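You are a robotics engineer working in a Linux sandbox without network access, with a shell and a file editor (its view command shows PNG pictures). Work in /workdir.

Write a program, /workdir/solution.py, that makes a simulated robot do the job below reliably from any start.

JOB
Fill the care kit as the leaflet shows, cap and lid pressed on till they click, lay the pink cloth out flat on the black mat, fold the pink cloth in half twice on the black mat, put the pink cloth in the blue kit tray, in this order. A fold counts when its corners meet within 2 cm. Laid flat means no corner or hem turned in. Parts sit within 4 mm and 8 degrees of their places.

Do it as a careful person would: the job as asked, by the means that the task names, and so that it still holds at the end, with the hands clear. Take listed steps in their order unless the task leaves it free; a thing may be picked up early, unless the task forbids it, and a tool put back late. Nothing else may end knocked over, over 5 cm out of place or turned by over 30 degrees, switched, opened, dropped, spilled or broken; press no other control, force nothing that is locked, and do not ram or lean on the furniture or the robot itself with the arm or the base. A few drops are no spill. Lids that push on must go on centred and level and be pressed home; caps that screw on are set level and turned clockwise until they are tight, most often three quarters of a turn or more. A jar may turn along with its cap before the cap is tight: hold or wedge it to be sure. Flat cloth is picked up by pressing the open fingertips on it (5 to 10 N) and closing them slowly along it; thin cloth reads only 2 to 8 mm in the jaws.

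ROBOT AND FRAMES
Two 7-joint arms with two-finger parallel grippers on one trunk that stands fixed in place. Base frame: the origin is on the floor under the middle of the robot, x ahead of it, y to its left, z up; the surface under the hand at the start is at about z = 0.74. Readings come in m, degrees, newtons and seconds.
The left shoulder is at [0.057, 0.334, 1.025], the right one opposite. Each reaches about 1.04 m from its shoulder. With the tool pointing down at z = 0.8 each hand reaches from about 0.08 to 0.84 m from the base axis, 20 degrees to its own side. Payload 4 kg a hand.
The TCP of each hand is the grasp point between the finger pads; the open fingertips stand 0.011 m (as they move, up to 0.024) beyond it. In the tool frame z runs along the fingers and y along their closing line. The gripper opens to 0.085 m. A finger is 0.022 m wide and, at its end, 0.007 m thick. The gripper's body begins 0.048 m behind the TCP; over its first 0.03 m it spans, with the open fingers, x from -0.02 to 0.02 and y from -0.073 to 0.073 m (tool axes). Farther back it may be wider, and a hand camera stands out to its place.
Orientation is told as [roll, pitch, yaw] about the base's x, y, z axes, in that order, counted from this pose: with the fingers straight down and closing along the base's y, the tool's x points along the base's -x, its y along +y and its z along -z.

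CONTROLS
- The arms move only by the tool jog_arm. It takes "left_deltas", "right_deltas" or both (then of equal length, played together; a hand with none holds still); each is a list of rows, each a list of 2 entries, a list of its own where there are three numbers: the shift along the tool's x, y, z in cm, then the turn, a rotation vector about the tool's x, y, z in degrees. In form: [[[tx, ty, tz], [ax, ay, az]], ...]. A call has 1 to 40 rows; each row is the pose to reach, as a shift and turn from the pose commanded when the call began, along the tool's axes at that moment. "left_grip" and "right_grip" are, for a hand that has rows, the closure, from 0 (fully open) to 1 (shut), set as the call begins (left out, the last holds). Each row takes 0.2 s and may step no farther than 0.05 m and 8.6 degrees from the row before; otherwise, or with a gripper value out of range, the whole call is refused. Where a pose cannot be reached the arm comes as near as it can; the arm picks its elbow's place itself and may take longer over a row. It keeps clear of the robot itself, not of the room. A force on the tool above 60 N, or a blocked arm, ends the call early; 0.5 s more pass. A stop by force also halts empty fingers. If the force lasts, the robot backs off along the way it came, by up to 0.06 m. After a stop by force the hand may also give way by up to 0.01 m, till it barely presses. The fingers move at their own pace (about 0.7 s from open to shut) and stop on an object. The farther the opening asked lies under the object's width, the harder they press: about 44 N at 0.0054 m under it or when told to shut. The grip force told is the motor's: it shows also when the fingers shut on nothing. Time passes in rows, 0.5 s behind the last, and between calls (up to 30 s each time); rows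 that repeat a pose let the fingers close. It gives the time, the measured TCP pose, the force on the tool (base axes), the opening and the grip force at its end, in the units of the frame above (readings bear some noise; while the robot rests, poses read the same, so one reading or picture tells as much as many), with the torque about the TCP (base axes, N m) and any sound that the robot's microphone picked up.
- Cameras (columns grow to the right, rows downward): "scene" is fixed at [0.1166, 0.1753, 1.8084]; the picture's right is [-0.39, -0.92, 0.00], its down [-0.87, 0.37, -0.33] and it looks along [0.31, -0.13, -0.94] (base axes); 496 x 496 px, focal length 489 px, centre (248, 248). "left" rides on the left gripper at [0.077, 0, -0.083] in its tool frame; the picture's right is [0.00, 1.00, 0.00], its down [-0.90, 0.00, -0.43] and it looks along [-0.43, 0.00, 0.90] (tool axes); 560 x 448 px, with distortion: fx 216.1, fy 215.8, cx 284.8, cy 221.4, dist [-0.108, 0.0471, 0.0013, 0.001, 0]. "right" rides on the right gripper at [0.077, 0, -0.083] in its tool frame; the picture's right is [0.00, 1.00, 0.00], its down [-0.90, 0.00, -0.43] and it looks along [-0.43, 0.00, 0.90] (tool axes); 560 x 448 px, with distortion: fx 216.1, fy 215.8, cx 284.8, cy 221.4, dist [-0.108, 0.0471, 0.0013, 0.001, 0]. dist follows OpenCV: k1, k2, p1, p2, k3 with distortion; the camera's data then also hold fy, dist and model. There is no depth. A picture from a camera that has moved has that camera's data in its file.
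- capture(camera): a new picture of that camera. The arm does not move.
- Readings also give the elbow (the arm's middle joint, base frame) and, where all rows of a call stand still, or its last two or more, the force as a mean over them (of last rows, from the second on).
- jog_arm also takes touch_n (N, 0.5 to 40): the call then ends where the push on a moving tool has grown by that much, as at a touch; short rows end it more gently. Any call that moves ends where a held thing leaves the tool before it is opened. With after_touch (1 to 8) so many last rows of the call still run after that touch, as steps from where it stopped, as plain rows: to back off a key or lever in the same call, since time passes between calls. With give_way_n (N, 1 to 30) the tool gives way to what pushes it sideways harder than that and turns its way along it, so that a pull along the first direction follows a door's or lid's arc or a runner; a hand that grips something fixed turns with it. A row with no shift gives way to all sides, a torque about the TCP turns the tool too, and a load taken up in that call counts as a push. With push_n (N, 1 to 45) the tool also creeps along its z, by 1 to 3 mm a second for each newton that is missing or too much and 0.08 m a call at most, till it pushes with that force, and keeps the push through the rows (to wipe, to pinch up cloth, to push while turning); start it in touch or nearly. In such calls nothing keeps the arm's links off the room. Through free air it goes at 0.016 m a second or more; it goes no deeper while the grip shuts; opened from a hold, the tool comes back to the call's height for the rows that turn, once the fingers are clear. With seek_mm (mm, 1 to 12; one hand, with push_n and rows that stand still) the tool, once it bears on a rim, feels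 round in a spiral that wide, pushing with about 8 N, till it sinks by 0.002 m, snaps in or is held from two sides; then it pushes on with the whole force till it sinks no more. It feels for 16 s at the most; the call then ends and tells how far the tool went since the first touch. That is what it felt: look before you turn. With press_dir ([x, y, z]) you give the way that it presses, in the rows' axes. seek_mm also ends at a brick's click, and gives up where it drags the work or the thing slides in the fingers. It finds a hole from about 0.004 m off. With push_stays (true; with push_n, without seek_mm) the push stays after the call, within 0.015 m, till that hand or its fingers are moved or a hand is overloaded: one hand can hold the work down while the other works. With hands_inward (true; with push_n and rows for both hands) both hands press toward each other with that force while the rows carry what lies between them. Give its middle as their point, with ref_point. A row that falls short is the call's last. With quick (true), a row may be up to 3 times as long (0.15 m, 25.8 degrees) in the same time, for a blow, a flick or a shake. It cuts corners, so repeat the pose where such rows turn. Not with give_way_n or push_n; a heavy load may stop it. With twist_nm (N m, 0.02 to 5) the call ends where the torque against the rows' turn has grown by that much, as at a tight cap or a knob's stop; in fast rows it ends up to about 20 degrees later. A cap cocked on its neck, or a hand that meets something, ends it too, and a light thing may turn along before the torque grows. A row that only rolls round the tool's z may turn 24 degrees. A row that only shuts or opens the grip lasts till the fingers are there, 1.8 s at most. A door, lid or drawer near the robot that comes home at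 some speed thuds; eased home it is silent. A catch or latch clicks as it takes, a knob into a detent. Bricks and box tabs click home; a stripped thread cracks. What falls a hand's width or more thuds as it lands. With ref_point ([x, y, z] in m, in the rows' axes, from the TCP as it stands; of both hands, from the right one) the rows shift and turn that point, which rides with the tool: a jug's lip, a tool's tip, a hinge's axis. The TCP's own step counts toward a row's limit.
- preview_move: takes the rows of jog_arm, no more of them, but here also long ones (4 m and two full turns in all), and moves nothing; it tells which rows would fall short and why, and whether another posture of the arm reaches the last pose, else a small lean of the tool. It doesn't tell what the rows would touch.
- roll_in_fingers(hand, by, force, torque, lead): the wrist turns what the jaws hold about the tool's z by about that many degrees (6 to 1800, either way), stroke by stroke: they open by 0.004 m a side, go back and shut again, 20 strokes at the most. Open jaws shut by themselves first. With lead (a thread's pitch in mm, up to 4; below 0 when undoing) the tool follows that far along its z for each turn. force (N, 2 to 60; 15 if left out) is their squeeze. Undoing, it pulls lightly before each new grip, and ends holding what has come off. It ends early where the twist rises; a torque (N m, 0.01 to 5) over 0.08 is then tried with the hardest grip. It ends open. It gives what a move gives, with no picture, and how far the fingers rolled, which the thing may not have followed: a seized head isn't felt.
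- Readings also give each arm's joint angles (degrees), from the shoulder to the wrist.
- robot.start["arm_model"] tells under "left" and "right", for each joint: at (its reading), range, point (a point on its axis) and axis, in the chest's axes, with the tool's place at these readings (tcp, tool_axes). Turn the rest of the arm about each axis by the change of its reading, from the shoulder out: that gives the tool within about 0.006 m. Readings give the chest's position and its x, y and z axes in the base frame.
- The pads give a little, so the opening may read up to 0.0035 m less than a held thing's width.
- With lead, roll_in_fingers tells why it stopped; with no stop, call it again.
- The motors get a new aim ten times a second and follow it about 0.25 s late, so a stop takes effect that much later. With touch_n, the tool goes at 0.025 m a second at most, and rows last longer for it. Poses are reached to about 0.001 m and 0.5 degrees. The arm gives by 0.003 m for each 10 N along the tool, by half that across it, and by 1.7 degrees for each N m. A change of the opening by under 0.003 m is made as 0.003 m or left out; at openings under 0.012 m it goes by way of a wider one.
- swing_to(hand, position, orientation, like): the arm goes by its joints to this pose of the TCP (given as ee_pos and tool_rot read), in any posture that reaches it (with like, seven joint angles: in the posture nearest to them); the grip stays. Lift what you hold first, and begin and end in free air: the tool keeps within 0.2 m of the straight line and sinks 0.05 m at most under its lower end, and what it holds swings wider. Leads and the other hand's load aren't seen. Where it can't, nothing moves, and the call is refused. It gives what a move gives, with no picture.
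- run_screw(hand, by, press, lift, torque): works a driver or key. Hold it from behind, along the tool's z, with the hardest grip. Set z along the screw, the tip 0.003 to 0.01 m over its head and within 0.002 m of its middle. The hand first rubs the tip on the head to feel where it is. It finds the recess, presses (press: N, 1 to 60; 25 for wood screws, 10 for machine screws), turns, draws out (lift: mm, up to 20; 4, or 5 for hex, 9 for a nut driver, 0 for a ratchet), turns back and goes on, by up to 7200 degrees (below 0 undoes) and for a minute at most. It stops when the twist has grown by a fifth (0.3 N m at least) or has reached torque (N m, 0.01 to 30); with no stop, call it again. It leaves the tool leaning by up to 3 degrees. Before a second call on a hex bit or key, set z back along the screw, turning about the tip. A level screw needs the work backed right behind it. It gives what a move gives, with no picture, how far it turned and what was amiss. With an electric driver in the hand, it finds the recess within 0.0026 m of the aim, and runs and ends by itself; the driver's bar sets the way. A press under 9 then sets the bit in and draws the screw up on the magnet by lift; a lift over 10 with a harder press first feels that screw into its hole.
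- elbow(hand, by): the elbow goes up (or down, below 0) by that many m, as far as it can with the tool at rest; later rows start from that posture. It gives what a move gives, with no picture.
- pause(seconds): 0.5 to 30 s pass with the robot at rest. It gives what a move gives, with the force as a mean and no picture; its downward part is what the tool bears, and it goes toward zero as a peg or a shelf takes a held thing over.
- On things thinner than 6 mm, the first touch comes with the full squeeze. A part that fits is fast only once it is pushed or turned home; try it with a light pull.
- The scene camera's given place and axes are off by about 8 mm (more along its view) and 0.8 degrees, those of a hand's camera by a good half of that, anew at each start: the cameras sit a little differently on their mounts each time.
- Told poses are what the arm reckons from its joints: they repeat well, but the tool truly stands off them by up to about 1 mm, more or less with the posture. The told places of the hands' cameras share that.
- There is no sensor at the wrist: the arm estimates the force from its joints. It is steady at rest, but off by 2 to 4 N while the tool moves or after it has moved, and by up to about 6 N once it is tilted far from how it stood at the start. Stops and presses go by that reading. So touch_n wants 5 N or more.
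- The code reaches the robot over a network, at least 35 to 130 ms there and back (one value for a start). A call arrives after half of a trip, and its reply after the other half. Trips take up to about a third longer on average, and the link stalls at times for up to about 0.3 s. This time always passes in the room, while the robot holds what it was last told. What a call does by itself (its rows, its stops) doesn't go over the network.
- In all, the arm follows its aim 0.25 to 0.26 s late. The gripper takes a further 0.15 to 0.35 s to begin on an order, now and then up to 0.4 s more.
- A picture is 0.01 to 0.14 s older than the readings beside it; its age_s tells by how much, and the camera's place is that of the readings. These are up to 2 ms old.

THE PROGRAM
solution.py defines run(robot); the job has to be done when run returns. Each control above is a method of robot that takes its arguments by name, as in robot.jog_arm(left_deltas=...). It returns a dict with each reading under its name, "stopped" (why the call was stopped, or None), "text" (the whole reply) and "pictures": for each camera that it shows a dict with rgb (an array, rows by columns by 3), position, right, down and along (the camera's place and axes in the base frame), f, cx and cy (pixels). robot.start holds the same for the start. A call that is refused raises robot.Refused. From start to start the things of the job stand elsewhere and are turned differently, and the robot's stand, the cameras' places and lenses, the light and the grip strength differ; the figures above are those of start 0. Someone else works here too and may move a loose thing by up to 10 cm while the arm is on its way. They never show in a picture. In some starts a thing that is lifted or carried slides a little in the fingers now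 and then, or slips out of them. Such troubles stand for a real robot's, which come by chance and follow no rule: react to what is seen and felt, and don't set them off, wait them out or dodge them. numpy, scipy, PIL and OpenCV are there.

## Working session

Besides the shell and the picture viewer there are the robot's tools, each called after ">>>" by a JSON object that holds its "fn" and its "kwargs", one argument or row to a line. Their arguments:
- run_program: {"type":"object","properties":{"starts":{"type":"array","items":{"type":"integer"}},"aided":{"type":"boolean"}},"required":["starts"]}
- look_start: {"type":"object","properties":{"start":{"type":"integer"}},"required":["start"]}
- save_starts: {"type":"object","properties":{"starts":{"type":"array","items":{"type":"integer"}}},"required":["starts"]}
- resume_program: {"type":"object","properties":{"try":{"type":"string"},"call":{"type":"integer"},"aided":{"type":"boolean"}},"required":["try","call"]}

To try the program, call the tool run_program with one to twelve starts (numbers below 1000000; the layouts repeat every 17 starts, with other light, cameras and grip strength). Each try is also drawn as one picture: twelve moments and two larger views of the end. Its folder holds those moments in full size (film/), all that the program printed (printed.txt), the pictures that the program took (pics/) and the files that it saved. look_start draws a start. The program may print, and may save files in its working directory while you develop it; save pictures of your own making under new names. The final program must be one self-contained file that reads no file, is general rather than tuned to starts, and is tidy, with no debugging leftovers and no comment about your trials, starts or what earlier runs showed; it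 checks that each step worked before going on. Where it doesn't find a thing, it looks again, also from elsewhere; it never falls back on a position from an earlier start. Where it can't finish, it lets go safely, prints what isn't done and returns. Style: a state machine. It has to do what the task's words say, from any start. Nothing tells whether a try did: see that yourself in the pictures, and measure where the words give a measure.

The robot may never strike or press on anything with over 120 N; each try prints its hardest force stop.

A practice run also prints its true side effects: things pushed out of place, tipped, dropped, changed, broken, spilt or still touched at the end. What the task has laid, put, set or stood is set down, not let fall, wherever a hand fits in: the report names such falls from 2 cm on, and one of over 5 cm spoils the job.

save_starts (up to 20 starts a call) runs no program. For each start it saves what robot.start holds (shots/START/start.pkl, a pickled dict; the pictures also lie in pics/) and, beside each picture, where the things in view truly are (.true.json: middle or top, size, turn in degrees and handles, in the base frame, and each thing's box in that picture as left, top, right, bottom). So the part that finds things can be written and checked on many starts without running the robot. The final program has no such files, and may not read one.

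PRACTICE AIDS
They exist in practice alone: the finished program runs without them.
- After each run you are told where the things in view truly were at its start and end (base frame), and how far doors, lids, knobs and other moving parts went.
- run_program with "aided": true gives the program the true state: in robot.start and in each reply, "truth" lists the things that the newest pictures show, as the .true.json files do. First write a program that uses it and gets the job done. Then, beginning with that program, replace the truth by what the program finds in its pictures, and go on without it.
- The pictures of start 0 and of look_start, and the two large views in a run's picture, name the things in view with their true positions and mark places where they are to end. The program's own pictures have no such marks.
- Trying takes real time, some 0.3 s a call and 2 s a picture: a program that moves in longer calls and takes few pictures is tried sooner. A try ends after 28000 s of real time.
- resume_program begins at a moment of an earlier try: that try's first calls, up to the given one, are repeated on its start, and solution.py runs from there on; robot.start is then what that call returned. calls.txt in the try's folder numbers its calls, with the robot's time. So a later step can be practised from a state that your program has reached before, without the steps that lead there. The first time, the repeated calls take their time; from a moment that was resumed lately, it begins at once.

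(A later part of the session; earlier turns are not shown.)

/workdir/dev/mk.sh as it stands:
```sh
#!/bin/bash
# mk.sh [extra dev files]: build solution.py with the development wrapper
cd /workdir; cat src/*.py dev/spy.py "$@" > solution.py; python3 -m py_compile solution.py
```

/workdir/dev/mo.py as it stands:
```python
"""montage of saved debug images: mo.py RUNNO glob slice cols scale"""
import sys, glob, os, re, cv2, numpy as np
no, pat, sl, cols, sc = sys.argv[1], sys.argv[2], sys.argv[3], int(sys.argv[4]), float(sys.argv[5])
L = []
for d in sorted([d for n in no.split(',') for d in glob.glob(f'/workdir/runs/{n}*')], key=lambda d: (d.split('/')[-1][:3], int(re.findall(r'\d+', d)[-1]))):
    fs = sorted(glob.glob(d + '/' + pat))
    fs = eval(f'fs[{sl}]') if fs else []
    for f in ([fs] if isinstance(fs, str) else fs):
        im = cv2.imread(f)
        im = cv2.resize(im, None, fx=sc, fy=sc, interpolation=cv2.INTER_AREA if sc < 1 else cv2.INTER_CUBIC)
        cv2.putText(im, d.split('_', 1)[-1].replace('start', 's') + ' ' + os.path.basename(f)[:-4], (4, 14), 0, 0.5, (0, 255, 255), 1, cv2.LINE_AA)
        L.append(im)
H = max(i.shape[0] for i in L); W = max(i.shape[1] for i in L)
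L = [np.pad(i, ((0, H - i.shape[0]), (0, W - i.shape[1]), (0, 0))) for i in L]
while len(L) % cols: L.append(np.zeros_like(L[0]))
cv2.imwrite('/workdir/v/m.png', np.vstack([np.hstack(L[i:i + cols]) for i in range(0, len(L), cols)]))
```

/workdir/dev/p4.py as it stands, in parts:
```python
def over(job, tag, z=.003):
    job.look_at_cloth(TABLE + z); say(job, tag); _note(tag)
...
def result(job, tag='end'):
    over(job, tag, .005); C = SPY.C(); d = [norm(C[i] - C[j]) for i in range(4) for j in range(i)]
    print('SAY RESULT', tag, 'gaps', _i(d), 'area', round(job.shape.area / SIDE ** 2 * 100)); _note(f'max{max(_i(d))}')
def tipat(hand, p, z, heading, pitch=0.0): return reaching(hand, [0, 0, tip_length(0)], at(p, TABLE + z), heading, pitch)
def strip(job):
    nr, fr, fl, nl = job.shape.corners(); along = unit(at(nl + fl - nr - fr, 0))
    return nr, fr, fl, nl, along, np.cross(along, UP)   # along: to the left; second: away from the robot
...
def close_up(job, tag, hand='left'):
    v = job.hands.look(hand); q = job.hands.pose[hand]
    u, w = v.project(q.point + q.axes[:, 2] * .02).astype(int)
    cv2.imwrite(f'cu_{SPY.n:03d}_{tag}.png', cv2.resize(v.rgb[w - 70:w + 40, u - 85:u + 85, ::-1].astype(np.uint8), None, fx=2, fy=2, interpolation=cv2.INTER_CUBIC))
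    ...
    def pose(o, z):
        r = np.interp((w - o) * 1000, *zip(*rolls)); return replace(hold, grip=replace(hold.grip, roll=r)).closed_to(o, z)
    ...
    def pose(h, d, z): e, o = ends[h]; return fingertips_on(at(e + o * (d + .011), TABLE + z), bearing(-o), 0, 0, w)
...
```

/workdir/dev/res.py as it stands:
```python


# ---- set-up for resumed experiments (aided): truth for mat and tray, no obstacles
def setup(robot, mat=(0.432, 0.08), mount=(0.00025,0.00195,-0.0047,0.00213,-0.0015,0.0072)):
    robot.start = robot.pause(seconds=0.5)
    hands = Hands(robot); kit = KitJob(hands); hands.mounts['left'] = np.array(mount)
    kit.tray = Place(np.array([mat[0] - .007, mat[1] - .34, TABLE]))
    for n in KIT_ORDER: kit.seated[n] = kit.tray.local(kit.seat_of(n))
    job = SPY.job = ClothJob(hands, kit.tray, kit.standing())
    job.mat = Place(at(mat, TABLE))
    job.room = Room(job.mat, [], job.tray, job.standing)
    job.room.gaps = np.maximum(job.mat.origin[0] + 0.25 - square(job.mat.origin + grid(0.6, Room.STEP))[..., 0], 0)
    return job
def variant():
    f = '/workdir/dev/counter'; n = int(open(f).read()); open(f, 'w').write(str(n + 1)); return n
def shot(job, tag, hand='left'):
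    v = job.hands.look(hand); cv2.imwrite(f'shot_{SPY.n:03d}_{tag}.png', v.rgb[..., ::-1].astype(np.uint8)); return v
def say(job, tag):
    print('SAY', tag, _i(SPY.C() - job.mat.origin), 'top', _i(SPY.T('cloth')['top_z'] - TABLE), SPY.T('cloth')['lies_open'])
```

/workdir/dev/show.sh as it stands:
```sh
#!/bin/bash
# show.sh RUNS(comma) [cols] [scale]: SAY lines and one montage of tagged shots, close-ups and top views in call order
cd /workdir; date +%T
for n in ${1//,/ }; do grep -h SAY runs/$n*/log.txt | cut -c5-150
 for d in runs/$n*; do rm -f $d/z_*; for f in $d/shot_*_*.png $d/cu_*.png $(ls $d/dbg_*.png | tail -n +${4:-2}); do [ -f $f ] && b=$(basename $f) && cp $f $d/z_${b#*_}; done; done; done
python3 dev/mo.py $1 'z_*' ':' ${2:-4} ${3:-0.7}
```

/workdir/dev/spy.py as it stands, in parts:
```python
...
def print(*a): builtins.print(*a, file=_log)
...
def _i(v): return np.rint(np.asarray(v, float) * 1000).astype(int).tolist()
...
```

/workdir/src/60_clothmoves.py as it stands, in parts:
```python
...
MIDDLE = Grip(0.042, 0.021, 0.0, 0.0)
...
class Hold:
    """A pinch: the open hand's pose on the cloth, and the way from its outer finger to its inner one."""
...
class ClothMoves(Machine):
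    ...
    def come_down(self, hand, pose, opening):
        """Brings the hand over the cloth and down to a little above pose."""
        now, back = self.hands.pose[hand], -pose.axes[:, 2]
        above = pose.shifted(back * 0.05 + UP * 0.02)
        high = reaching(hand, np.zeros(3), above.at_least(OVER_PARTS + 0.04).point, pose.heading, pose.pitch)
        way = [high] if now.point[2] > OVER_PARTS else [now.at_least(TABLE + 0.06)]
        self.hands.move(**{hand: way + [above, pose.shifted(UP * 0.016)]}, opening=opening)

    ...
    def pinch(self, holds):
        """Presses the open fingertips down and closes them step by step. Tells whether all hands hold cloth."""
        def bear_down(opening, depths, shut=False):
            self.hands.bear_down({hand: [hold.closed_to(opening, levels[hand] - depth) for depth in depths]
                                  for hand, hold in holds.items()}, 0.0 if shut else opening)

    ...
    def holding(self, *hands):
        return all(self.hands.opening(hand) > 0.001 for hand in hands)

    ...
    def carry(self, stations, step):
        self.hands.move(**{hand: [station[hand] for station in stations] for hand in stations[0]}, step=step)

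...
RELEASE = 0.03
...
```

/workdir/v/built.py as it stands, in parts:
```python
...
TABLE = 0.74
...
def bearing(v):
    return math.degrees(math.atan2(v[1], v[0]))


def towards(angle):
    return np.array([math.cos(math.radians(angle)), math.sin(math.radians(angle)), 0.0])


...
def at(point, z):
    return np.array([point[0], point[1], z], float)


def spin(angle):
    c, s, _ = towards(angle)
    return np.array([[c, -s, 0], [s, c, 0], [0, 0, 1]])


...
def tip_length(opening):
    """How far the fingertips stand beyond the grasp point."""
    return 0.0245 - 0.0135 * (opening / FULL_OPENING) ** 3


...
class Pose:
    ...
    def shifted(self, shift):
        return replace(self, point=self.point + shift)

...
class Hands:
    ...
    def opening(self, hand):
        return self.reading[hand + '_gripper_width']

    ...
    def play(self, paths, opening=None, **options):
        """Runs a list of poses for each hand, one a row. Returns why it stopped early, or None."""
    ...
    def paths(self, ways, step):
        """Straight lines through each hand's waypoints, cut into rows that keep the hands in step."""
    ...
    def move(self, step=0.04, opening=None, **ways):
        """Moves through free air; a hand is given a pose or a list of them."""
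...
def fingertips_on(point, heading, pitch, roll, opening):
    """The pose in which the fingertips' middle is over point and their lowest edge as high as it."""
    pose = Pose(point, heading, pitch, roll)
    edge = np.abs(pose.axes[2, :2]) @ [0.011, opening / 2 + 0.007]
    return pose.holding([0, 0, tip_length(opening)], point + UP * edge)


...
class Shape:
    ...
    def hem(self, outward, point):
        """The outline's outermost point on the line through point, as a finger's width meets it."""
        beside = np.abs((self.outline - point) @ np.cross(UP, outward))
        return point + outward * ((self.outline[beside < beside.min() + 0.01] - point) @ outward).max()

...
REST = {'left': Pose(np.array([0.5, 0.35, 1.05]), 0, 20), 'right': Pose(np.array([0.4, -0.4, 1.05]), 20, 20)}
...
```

>>> {"fn": "resume_program", "kwargs": {
  "try": "052_start16",
  "call": 101,
  "aided": true
}}

```text
start 16: the program ran to its end; ended at 251 s after 20 calls; force stops 0; side effects: none; picture: runs/070_start16/film.png
truly, at the start (base frame, m): blue mist bottle middle [0.272, -0.573, 0.784], turned 11.0 degrees; red dust blower middle [0.515, -0.448, 0.784], turned 177.0 degrees; silver polish tin middle [0.275, -0.458, 0.755], turned -63.0 degrees; brown dropper bottle middle [0.399, -0.407, 0.774], turned 155.0 degrees; green swab tube middle [0.582, -0.399, 0.773], turned -68.0 degrees; yellow port brush middle [0.44, -0.506, 0.77], turned -65.0 degrees; orange pump cap middle [0.391, -0.458, 0.754], turned -70.0 degrees; purple tin lid middle [0.362, -0.528, 0.745], turned 7.0 degrees; pink cloth middle [0.716, 0.1, 0.761], its own corners [[0.788, 0.025, 0.748], [0.738, 0.111, 0.743], [0.696, 0.21, 0.741], [0.672, 0.021, 0.742]], 29%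 lying open; black mat top [0.432, 0.08, 0.74], turned -90.0 degrees; kit case top [0.472, -0.26, 0.744], turned -90.0 degrees; blue kit tray middle [0.425, -0.26, 0.752], turned -90.0 degrees; pocketed middle frame middle [0.447, -0.675, 0.756], turned -90.0 degrees; care kit leaflet middle [0.731, -0.249, 0.873], turned -84.0 degrees; wide parts rest middle [0.447, -0.725, 0.746], turned -90.0 degrees
truly, at the end (base frame, m): blue mist bottle middle [0.272, -0.573, 0.784], turned 11.0 degrees; red dust blower middle [0.515, -0.448, 0.784], turned 177.0 degrees; silver polish tin middle [0.275, -0.458, 0.755], turned -63.0 degrees; brown dropper bottle middle [0.399, -0.407, 0.774], turned 155.0 degrees; green swab tube middle [0.582, -0.399, 0.773], turned -68.0 degrees; yellow port brush middle [0.44, -0.506, 0.77], turned -65.0 degrees; orange pump cap middle [0.391, -0.458, 0.754], turned -70.0 degrees; purple tin lid middle [0.362, -0.528, 0.745], turned 7.0 degrees; pink cloth middle [0.411, 0.069, 0.743], its own corners [[0.35, -0.085, 0.742], [0.344, -0.068, 0.741], [0.357, 0.222, 0.741], [0.327, 0.2, 0.744]], 51% lying open; black mat top [0.432, 0.08, 0.74], turned -90.0 degrees; kit case top [0.472, -0.26, 0.744], turned -90.0 degrees; blue kit tray middle [0.425, -0.26, 0.752], turned -90.0 degrees; care kit leaflet middle [0.731, -0.249, 0.873], turned -84.0 degrees; pocketed middle frame middle [0.447, -0.675, 0.756], turned -90.0 degrees; wide parts rest middle [0.447, -0.725, 0.746], turned -90.0 degrees
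48 start
```

```bash
cd /workdir; grep -h SAY runs/070*/log.txt | cut -c5-150
```

```text
start [[-85, -158, 3], [-88, -150, 1], [-74, 143, 1], [-85, 139, 4]] top 22 0.49
depth 0.002 [-1.7, 3.0, 8.0] 0.7 None
down [[-86, -158, 2], [-88, -150, 1], [-74, 143, 1], [-85, 139, 4]] top 22 0.49
[-1.3, 4.8, 8.8] [1.3, -10.0, -2.2] None
out [[-84, -167, 1], [-88, -151, 1], [-75, 143, 1], [-96, 129, 8]] top 22 0.5
back [[-85, -159, 4], [-88, -147, 1], [-75, 143, 1], [-95, 129, 8]] top 21 0.51
depth 0.006 [-2.7, 4.0, 16.5] 0.6 None
down [[-84, -161, 4], [-88, -148, 1], [-75, 143, 1], [-95, 129, 8]] top 21 0.51
[-0.4, 6.0, 15.5] [2.0, -9.6, -2.1] None
out [[-81, -170, 1], [-88, -148, 1], [-75, 143, 1], [-100, 124, 7]] top 24 0.5
back [[-83, -164, 2], [-88, -148, 1], [-75, 143, 1], [-100, 125, 6]] top 23 0.5
depth 0.01 [-4.2, 3.8, 23.2] 0.7 None
down [[-82, -165, 3], [-88, -148, 1], [-75, 143, 1], [-99, 125, 6]] top 22 0.51
[-1.9, 8.9, 24.0] [2.5, -9.3, -2.4] None
out [[-78, -175, 4], [-88, -148, 1], [-75, 143, 1], [-102, 122, 7]] top 24 0.51
back [[-78, -173, 2], [-88, -148, 1], [-75, 143, 1], [-102, 123, 6]] top 24 0.51
depth 0.013 [-4.2, 6.3, 28.4] 0.7 None
down [[-82, -165, 3], [-88, -148, 1], [-75, 143, 1], [-102, 123, 5]] top 23 0.51
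[-1.6, 8.9, 28.8] [3.1, -10.2, -2.4] None
out [[-78, -175, 1], [-88, -148, 1], [-75, 142, 1], [-105, 119, 7]] top 24 0.51
back [[-79, -174, 1], [-88, -148, 1], [-75, 142, 1], [-105, 120, 6]] top 24 0.51
```

```bash
cd /workdir
cat > dev/p5.py <<'EOF'
T0 = np.array([0, 0, tip_length(0)])
def nudge(job, p, by, hand='left'):
    H = job.hands; q = lambda p, z: tipat(hand, p, z, 0)
    job.come_down(hand, q(p, .003), 0.0)
    H.bear_down({hand: [q(p, .005), q(p, .001), q(p, -.001), q(p, -.001)]})
    H.bear_down(H.paths({hand: [q(p + by, -.001), q(p + by, -.001), q(p + by, .008)]}, .004)); H.move(**{hand: q(p + by, .04)})
def hold_at(spot, heading, pitch, grip=MIDDLE): return Hold(fingertips_on(at(spot, TABLE), heading, pitch, 0, grip.opening), towards(heading + 90), grip)
def trail2(job, onward, end, wipe=0.025, drag=0.035, top=0.165, low=0.006, film=True, turn=0.0, slack=0.0):
    H = job.hands; poses = dict(H.pose); mid = at(np.mean([q.tip for q in poses.values()], 0), TABLE)
    def st(p, z, t=turn): return {h: replace(q, heading=q.heading + t).holding(T0, at(p + spin(t) @ (q.tip - mid) * (1 - slack), TABLE + z)) for h, q in poses.items()}
    job.carry([st(mid, .04, 0)], .012); say(job, f'lifted jaws {[H.opening(h) for h in poses]} F {H.reading["left_force"]}'); film and shot(job, 'lift', 'right')
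    begin = end - onward * (0.133 + drag)
    job.carry([st(mid, top, 0), st(begin - onward * .02, top)], .02); say(job, 'hanging'); film and shot(job, 'hang', 'right')
    job.carry([st(begin, .128), st(begin + onward * .07, .07), st(end - onward * .025, .02), st(end, low)], .015); say(job, 'down'); film and shot(job, 'down', 'right')
    H.play({h: [H.pose[h]] * 2 for h in poses}, RELEASE)
    job.carry([st(end + onward * wipe, low)], .008); job.carry([st(end + onward * wipe, .06)], .015)
    now = H.pose['right']; H.move(right=[now.shifted([-.03, -.08, .08]), REST['right']])
def fold2b(job, geo, band=.003, pitch=25, far_pitch=0, inside=.014, grip=MIDDLE, **kw):
    H = job.hands; nr, fr, fl, nl, along, far = geo; hd = bearing(far)
    edge = job.shape.hem(-far, (nr + nl) / 2); spine = job.shape.hem(far, (fr + fl) / 2)
    holds = {'left': hold_at(spine - far * inside, hd, far_pitch, grip), 'right': hold_at(edge + far * (band + .011 * math.cos(math.radians(pitch))), hd, pitch, grip)}
    print('SAY edge', _i(edge - job.mat.origin), 'spine', _i(spine - job.mat.origin))
    job.pinch(holds); say(job, f'pinched {[H.opening(h) for h in holds]}'); close_up(job, 'shut', 'right'); close_up(job, 'shutl', 'left')
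    trail2(job, -along, at((edge + spine) / 2, TABLE) - along * .075, **kw); result(job)
EOF
cat > dev/e27.py <<'EOF'
def _run(robot):
    job = setup(robot); H = job.hands
    over(job, 'start'); nr, fr, fl, nl, along, far = strip(job)
    nudge(job, (fr + fl) / 2 - far * .05 + along * .04, far * .015 + along * .005); over(job, 'nudged')
    fold2b(job, strip(job))
EOF
dev/mk.sh dev/res.py dev/p4.py dev/p5.py dev/e27.py
```

```text
(no output)
```

>>> {"fn": "resume_program", "kwargs": {
  "try": "052_start16",
  "call": 101,
  "aided": true
}}

```text
start 16: the program ran to its end; ended at 277 s after 33 calls; force stops 0; side effects: none; picture: runs/071_start16/film.png
truly, at the start (base frame, m): blue mist bottle middle [0.272, -0.573, 0.784], turned 11.0 degrees; red dust blower middle [0.515, -0.448, 0.784], turned 177.0 degrees; silver polish tin middle [0.275, -0.458, 0.755], turned -63.0 degrees; brown dropper bottle middle [0.399, -0.407, 0.774], turned 155.0 degrees; green swab tube middle [0.582, -0.399, 0.773], turned -68.0 degrees; yellow port brush middle [0.44, -0.506, 0.77], turned -65.0 degrees; orange pump cap middle [0.391, -0.458, 0.754], turned -70.0 degrees; purple tin lid middle [0.362, -0.528, 0.745], turned 7.0 degrees; pink cloth middle [0.716, 0.1, 0.761], its own corners [[0.788, 0.025, 0.748], [0.738, 0.111, 0.743], [0.696, 0.21, 0.741], [0.672, 0.021, 0.742]], 29% lying open; black mat top [0.432, 0.08, 0.74], turned -90.0 degrees; kit case top [0.472, -0.26, 0.744], turned -90.0 degrees; blue kit tray middle [0.425, -0.26, 0.752], turned -90.0 degrees; pocketed middle frame middle [0.447, -0.675, 0.756], turned -90.0 degrees; care kit leaflet middle [0.731, -0.249, 0.873], turned -84.0 degrees; wide parts rest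 middle [0.447, -0.725, 0.746], turned -90.0 degrees
truly, at the end (base frame, m): blue mist bottle middle [0.272, -0.573, 0.784], turned 11.0 degrees; red dust blower middle [0.515, -0.448, 0.784], turned 177.0 degrees; silver polish tin middle [0.275, -0.458, 0.755], turned -63.0 degrees; brown dropper bottle middle [0.399, -0.407, 0.774], turned 155.0 degrees; green swab tube middle [0.582, -0.399, 0.773], turned -68.0 degrees; yellow port brush middle [0.44, -0.506, 0.77], turned -65.0 degrees; orange pump cap middle [0.391, -0.458, 0.754], turned -70.0 degrees; purple tin lid middle [0.362, -0.528, 0.745], turned 7.0 degrees; pink cloth middle [0.422, 0.051, 0.746], its own corners [[0.359, 0.12, 0.741], [0.359, 0.124, 0.743], [0.358, 0.122, 0.744], [0.361, 0.121, 0.746]], 25% lying open; black mat top [0.432, 0.08, 0.74], turned -90.0 degrees; kit case top [0.472, -0.26, 0.744], turned -90.0 degrees; blue kit tray middle [0.425, -0.26, 0.752], turned -90.0 degrees; pocketed middle frame middle [0.447, -0.675, 0.756], turned -90.0 degrees; care kit leaflet middle [0.731, -0.249, 0.873], turned -84.0 degrees; wide parts rest middle [0.447, -0.725, 0.746], turned -90.0 degrees
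48 start 48 nudged P2.1/3.5 23 end max5
```

```bash
cd /workdir; dev/show.sh 071 4 0.7; tail -5 runs/071*/log.txt | cut -c1-400
```

```text
04:12:39
start [[-85, -158, 3], [-88, -150, 1], [-74, 143, 1], [-85, 139, 4]] top 22 0.49
nudged [[-84, -149, 4], [-88, -150, 1], [-75, 143, 1], [-79, 139, 10]] top 27 0.5
edge [-86, -3, 3] spine [61, -7, 3]
pinched [0.0021, 0.0035] [[-89, -128, 5], [-99, -127, 1], [-73, 125, 1], [-70, 126, 6]] top 45 0.41
lifted jaws [0.0021, 0.0035] F [-0.9, 0.9, 0.8] [[-87, -120, 3], [-97, -119, 1], [-73, 114, 1], [-69, 115, 8]] top 60 0.4
hanging [[-65, 90, 33], [-73, 108, 29], [-62, 115, 32], [-58, 132, 35]] top 184 0.11
down [[-71, 48, 1], [-71, 52, 3], [-72, 50, 4], [-70, 51, 6]] top 30 0.23
end [[-73, 40, 1], [-73, 44, 3], [-74, 42, 4], [-71, 41, 6]] top 31 0.25
RESULT end gaps [4, 4, 2, 5, 5, 4] area 23
SAY end [[-73, 40, 1], [-73, 44, 3], [-74, 42, 4], [-71, 41, 6]] top 31 0.25
  NOTE end
SAY RESULT end gaps [4, 4, 2, 5, 5, 4] area 23
  NOTE max5
STORY 48 start 48 nudged P2.1/3.5 23 end max5
```

View /workdir/v/m.png

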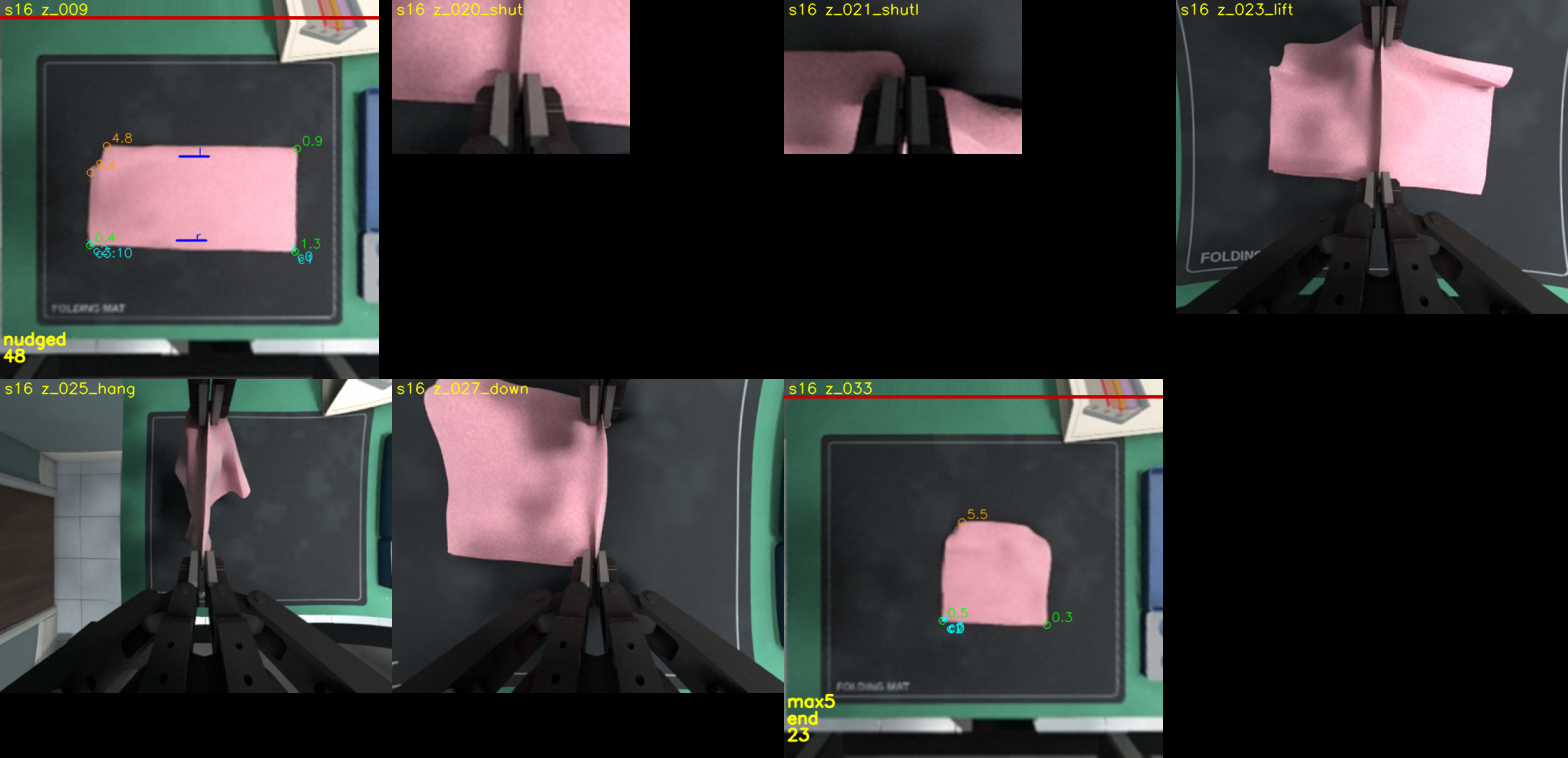

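```bash
cd /workdir; ls runs | grep -E '^0(4[6-9]|5[01])' | tr '\n' ' '; echo; for d in runs/051*; do echo $(basename $d) $(grep STORY $d/log.txt | cut -c1-260); done; cat dev/mo.py; cat dev/e22.py; cat dev/e19.py
```

```text
046_start13 046_start4 046_start7 047_start0 047_start1 047_start10 047_start11 047_start2 047_start3 047_start5 047_start6 047_start8 047_start9 048_start10 048_start6 049_start1 049_start11 049_start12 049_start13 049_start2 049_start3 049_start4 049_start6 049_start7 049_start8 050_start6 051_start1 051_start10 051_start11 051_start12 051_start2 051_start3 051_start5 051_start6 051_start7 051_start8 
051_start1 STORY 29 S 68 P2.1/2.1 8/55 72 P2.1/2.1 4/55 74 P1.7/1.7 4/40 85 P2.1/2.1 4/25 97 P2.1/2.1 8/55 51 51 gap36 P3.6 8/25 26 26 all31 P2.7 25 all33
051_start10 STORY 26 S P2.0/2.0 8/40 97 P2.0/1.5 4/25 97 P2.0/2.5 4/55 96 P1.5/2.0 4/40 93 P2.0/10.7 4/25 99 P2.0/1.5 8/40 49 49 gap15 P2.0 8/55 30 30 all206 P2.0 28 all192
051_start11 STORY 33 S 76 P2.1/2.1 96 P2.1/2.1 8/40 95 P2.1/2.1 4/25 97 P2.1/2.1 8/25 93 P2.1/2.3 4/25 98 P2.1/1.6 8/25 43 43 gap34 P4.4 8/55 22 22 all44 P12.5 21 all48
051_start12 STORY 31 S P2.1/2.1 8/55 94 P2.1/3.2 4/40 96 P2.1/2.1 8/25 94 P2.1/2.3 4/40 76 P2.1/2.1 8/25 84 P2.1/2.1 4/55 78
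051_start2 STORY 33 S 73 P2.3/2.1 8/40 82 P2.1/2.1 4/40 90 P2.1/1.6 8/40 90 P2.1/2.3 8/40 92 P2.1/2.1 4/40 96 P1.6/2.1 4/25 97
051_start3 STORY 31 S 43 S 72 P2.0/2.0 8/25 89 P2.0/1.5 4/40 96 P2.7/2.0 93 P2.0/2.0 96 P2.0/2.0 8/40 95
051_start5 STORY 29 S S 68 P1.9/1.9 4/25 78 P1.9/1.6 4/25 71 S 70 P1.9/1.9 90 P1.9/2.9
051_start6 STORY 32 S P1.9/2.3 8/25 93 P1.5/1.9 8/25 83 P1.9/1.9 69 P1.9/1.9 94 P1.9/1.9 4/40 97
051_start7 STORY 31 S P2.1/2.1 4/25 94 P2.1/1.5 92 P2.5/2.1 97 P2.1/2.1 8/40 47 47 gap28 P2.5 8/40 24 24 all69 P2.5 24 all44
051_start8 STORY 26 S 68 P2.0/2.0 8/55 91 P2.4/2.8 8/55 86 P2.0/2.0 8/55 84 P1.6/1.6 8/40 81 P1.6/1.6 4/25 76 P2.0/2.0 8/25 86
"""montage of saved debug images: mo.py RUNNO glob slice cols scale"""
import sys, glob, os, re, cv2, numpy as np
no, pat, sl, cols, sc = sys.argv[1], sys.argv[2], sys.argv[3], int(sys.argv[4]), float(sys.argv[5])
L = []
for d in sorted([d for n in no.split(',') for d in glob.glob(f'/workdir/runs/{n}*')], key=lambda d: (d.split('/')[-1][:3], int(re.findall(r'\d+', d)[-1]))):
    fs = sorted(glob.glob(d + '/' + pat))
    fs = eval(f'fs[{sl}]') if fs else []
    for f in ([fs] if isinstance(fs, str) else fs):
        im = cv2.imread(f)
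        im = cv2.resize(im, None, fx=sc, fy=sc, interpolation=cv2.INTER_AREA if sc < 1 else cv2.INTER_CUBIC)
        cv2.putText(im, d.split('_', 1)[-1].replace('start', 's') + ' ' + os.path.basename(f)[:-4], (4, 14), 0, 0.5, (0, 255, 255), 1, cv2.LINE_AA)
        L.append(im)
H = max(i.shape[0] for i in L); W = max(i.shape[1] for i in L)
L = [np.pad(i, ((0, H - i.shape[0]), (0, W - i.shape[1]), (0, 0))) for i in L]
while len(L) % cols: L.append(np.zeros_like(L[0]))
cv2.imwrite('/workdir/v/m.png', np.vstack([np.hstack(L[i:i + cols]) for i in range(0, len(L), cols)]))
import random
def _errs(job):
    P = job.shape.shortfalls()[0]; Q = P[[0, 4, 11, 15]]; C = SPY.C()
    return norm(C[:, None] - Q).min(1), C, Q[norm(C[:, None] - Q).argmin(1)]
def _put_down(self, holds, onward):
    V = (random.choice([4, 8]), random.choice([25, 40, 55]))
    self.hands.move(**{h: self.hands.pose[h].shifted(UP * (V[0] - 9) / 1000) for h in holds}, step=.005)
    jaws = [round(self.hands.opening(h) * 1000, 1) for h in holds]; C0 = SPY.C(); a0 = self.shape.area / SIDE ** 2
    tips = [self.hands.pose[h].tip for h in holds]
    self.let_go(*holds, wipes={h: onward * V[1] / 1000 for h in holds})
    head = f'REL {SPY.state} h={V[0]} len={V[1]} jaws={jaws}'; _note(f'{V[0]}/{V[1]}')
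    if SPY.state == 'spread':
        self.look_at_cloth(); self.looked = True; e, C, Q = _errs(self); o = np.argsort(-C[:, 0])
        flip = [round(float((spin(h.turn) @ h.inward)[0])) for h in holds.values()]
        print(head, f'flip={flip} gap={_i(norm(tips[0] - tips[1]))} a={a0:.2f}->{self.shape.area / SIDE ** 2:.2f} open={SPY.T("cloth")["lies_open"]} err={_i(e[o])} z={_i(C[o, 2] - TABLE)}')
    else:
        self.look_at_cloth(TABLE + .003); C = SPY.C(); B = self.before
        if SPY.state == 'fold_once':
            o = np.argsort(B[:, 0]); near, far = (sorted(k, key=lambda i: -B[i, 1]) for k in (o[:2], o[2:])); self.order = near, far
            print(head, 'L', _i(C[near[0]] - C[far[0]]), 'R', _i(C[near[1]] - C[far[1]]), 'z', _i(C[near + far, 2] - TABLE), f'a={self.shape.area / SIDE ** 2:.2f}', 'far moved', _i((C - B)[far, 0]))
        else:
            near, far = self.order; print(head, [_i(C[i] - C[far[0]]) for i in (near[0], near[1], far[1])], f'a={self.shape.area / SIDE ** 2:.2f}')
ClothMoves.put_down = _put_down
_pinch0 = ClothMoves.pinch
def _pinch(self, holds):
    self.before = SPY.C(); return _pinch0(self, holds)
ClothMoves.pinch = _pinch
_look0 = ClothMoves.look_at_cloth
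def _look(self, z=TABLE):
    if getattr(self, 'looked', False): self.looked = False; return self.shape
    return _look0(self, z)
ClothMoves.look_at_cloth = _look
_inspect0 = ClothJob.inspect
def _inspect(self):
    if SPY.last['time_s'] > 330: return None
    return _inspect0(self)
ClothJob.inspect = _inspect
import random
@dataclass(frozen=True)
class Grip2:
    name: str
    opening: float
    outside: float
    roll: float
    follow: float
    angle: float
GRIPS = [Grip2('D44', .044, .003, .5, .5, 45), Grip2('D36', .036, .003, .5, .5, 45), Grip2('D28', .028, .003, .5, .5, 45), Grip2('DS36', .036, .004, .5, 0, 45),
         Grip2('A37', .037, .002, .5, .5, 0), Grip2('S35', .035, .005, 0, 0, 0), Grip2('L40', .040, .003, .5, .5, 90)]
def _closed_to(self, opening, z):
    pose, grip = self.pose, self.grip
    spot = pose.point + pose.axes[:, 2] * tip_length(grip.opening) + self.inward * (grip.opening - opening) * getattr(grip, 'follow', .5)
    roll = grip.roll * np.sign(self.inward @ towards(pose.heading + 90))
    return fingertips_on(at(spot, z), pose.heading, pose.pitch, roll, opening)
Hold.closed_to = _closed_to
def _corner_hold(self, hand, tip, hem, side, goal):
    turn = wrap(goal - bearing(hem)); normal = unit(side - (side @ hem) * hem); G = ONE_LAYER
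    inward, edge = {0: (normal, tip.point + INSET * hem), 45: (unit(hem + side), tip.point), 90: (hem, tip.point + INSET * normal)}[G.angle]
    twist = wrap(bearing(normal) - bearing(inward)) if G.angle == 45 else 0
    flipped = (spin(turn) @ normal)[0] > 0
    ends = [azimuth(hand, self.mat.world([x, -0.13 * goal / 90, 0])) for x in (-0.2, 0.12)]
    options = []
    for hold in self.holds_at(hand, edge, inward, G, (0, 15, -15)):
        h = hold.pose.heading + turn
        if abs(h + twist - ends[0]) < 135 and abs(h + 2 * twist * flipped - ends[1]) < 135:
            hold = replace(hold, turn=turn + twist); object.__setattr__(hold, 'last', twist if flipped else -twist); object.__setattr__(hold, 'flipped', flipped); options.append(hold)
    return min(options, key=lambda hold: hold.cost, default=None)
ClothMoves.corner_hold = _corner_hold
def _lay(self, holds):
    C0 = SPY.C(); idx = [int(norm(C0 - h.pose.tip).argmin()) for h in holds.values()]; d0 = [norm(C0[i] - h.pose.tip) for i, h in zip(idx, holds.values())]; a0 = self.shape.area / SIDE ** 2
    ok = self.pinch(holds); jaws = [round(self.hands.opening(h) * 1000, 1) for h in holds]; flipped = holds['left'].flipped
    head = f'LAY {ONE_LAYER.name} flip={int(flipped)} a0={a0:.2f} d0={_i(d0)} jaws={jaws}'
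    if not ok: print(head, 'MISS'); return self.let_go(*holds)
    left, right = (self.hands.pose[hand].tip for hand in ('left', 'right'))
    gap, top = norm(left - right), self.mat.world([-0.21, LAY_Y, 0.33]); stations = []
    for share, rise in ((0, 0.12), (0.25, 0.45), (0.5, 0.7), (0.75, 0.9), (1, 1)):
        headings = {hand: hold.pose.heading + share * hold.turn for hand, hold in holds.items()}
        middle = at((left + right) / 2 * (1 - share) + top * share, TABLE + 0.33 * rise)
        stations.append(self.pair_pose(headings, middle, gap, 90 + (1 - share) * (bearing(left - right) - 90)))
    self.carry(stations, 0.035)
    self.hands.feel('left', self.hands.pose['left'].shifted(towards(90) * max(0.01, 0.29 - gap)), 5)
    gap = norm(self.hands.pose['left'].tip - self.hands.pose['right'].tip) - 0.008
    self.carry([self.pair_pose({h: headings[h] + s * holds[h].last for h in holds}, self.mat.world([x, LAY_Y, z]), gap)
                for x, z, s in ((-0.21, 0.33, 0), (-0.21, 0.275, 0), (-0.08, 0.14, .3), (0.07, 0.03, .8), (0.105, 0.025, 1), (0.1, 0.009, 1))], 0.025)
    self.let_go('left', 'right', wipe=towards(0) * 0.012 * flipped)
    shape = self.look_at_cloth(); C = SPY.C(); F = shape.shortfalls()[0]
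    _note(f'{ONE_LAYER.name} f{int(flipped)}')
    print(head, f'gap={gap*1000:.0f} -> a={shape.area / SIDE ** 2:.2f} open={SPY.T("cloth")["lies_open"]} held_z={_i(C[idx, 2] - TABLE)} sides={_i(norm(C - np.roll(C, 1, 0)))}')
    self.looked = True
ClothMoves.lay = _lay
def _inspect(self):
    global ONE_LAYER
    self.count('spread', 9)
    if not getattr(self, 'looked', False): self.look_at_cloth()
    self.looked = False; ONE_LAYER = random.choice(GRIPS)
    return self.spread
ClothJob.inspect = _inspect
```

```bash
cd /workdir; python3 - <<'EOF'
import glob,re,cv2,numpy as np
L=[]
for s in (1,2,3,6,8,11,12):
    d=f'runs/051_start{s}'; fs=sorted(glob.glob(d+'/dbg_*.png'))[:8]
    row=[cv2.resize(cv2.imread(f)[20:520,20:520],(246,246),interpolation=cv2.INTER_AREA) for f in fs]
    while len(row)<8: row.append(np.zeros_like(row[0]))
    L.append(np.hstack(row))
cv2.imwrite('v/m.png',np.vstack(L))
EOF
```

```text
(no output)
```

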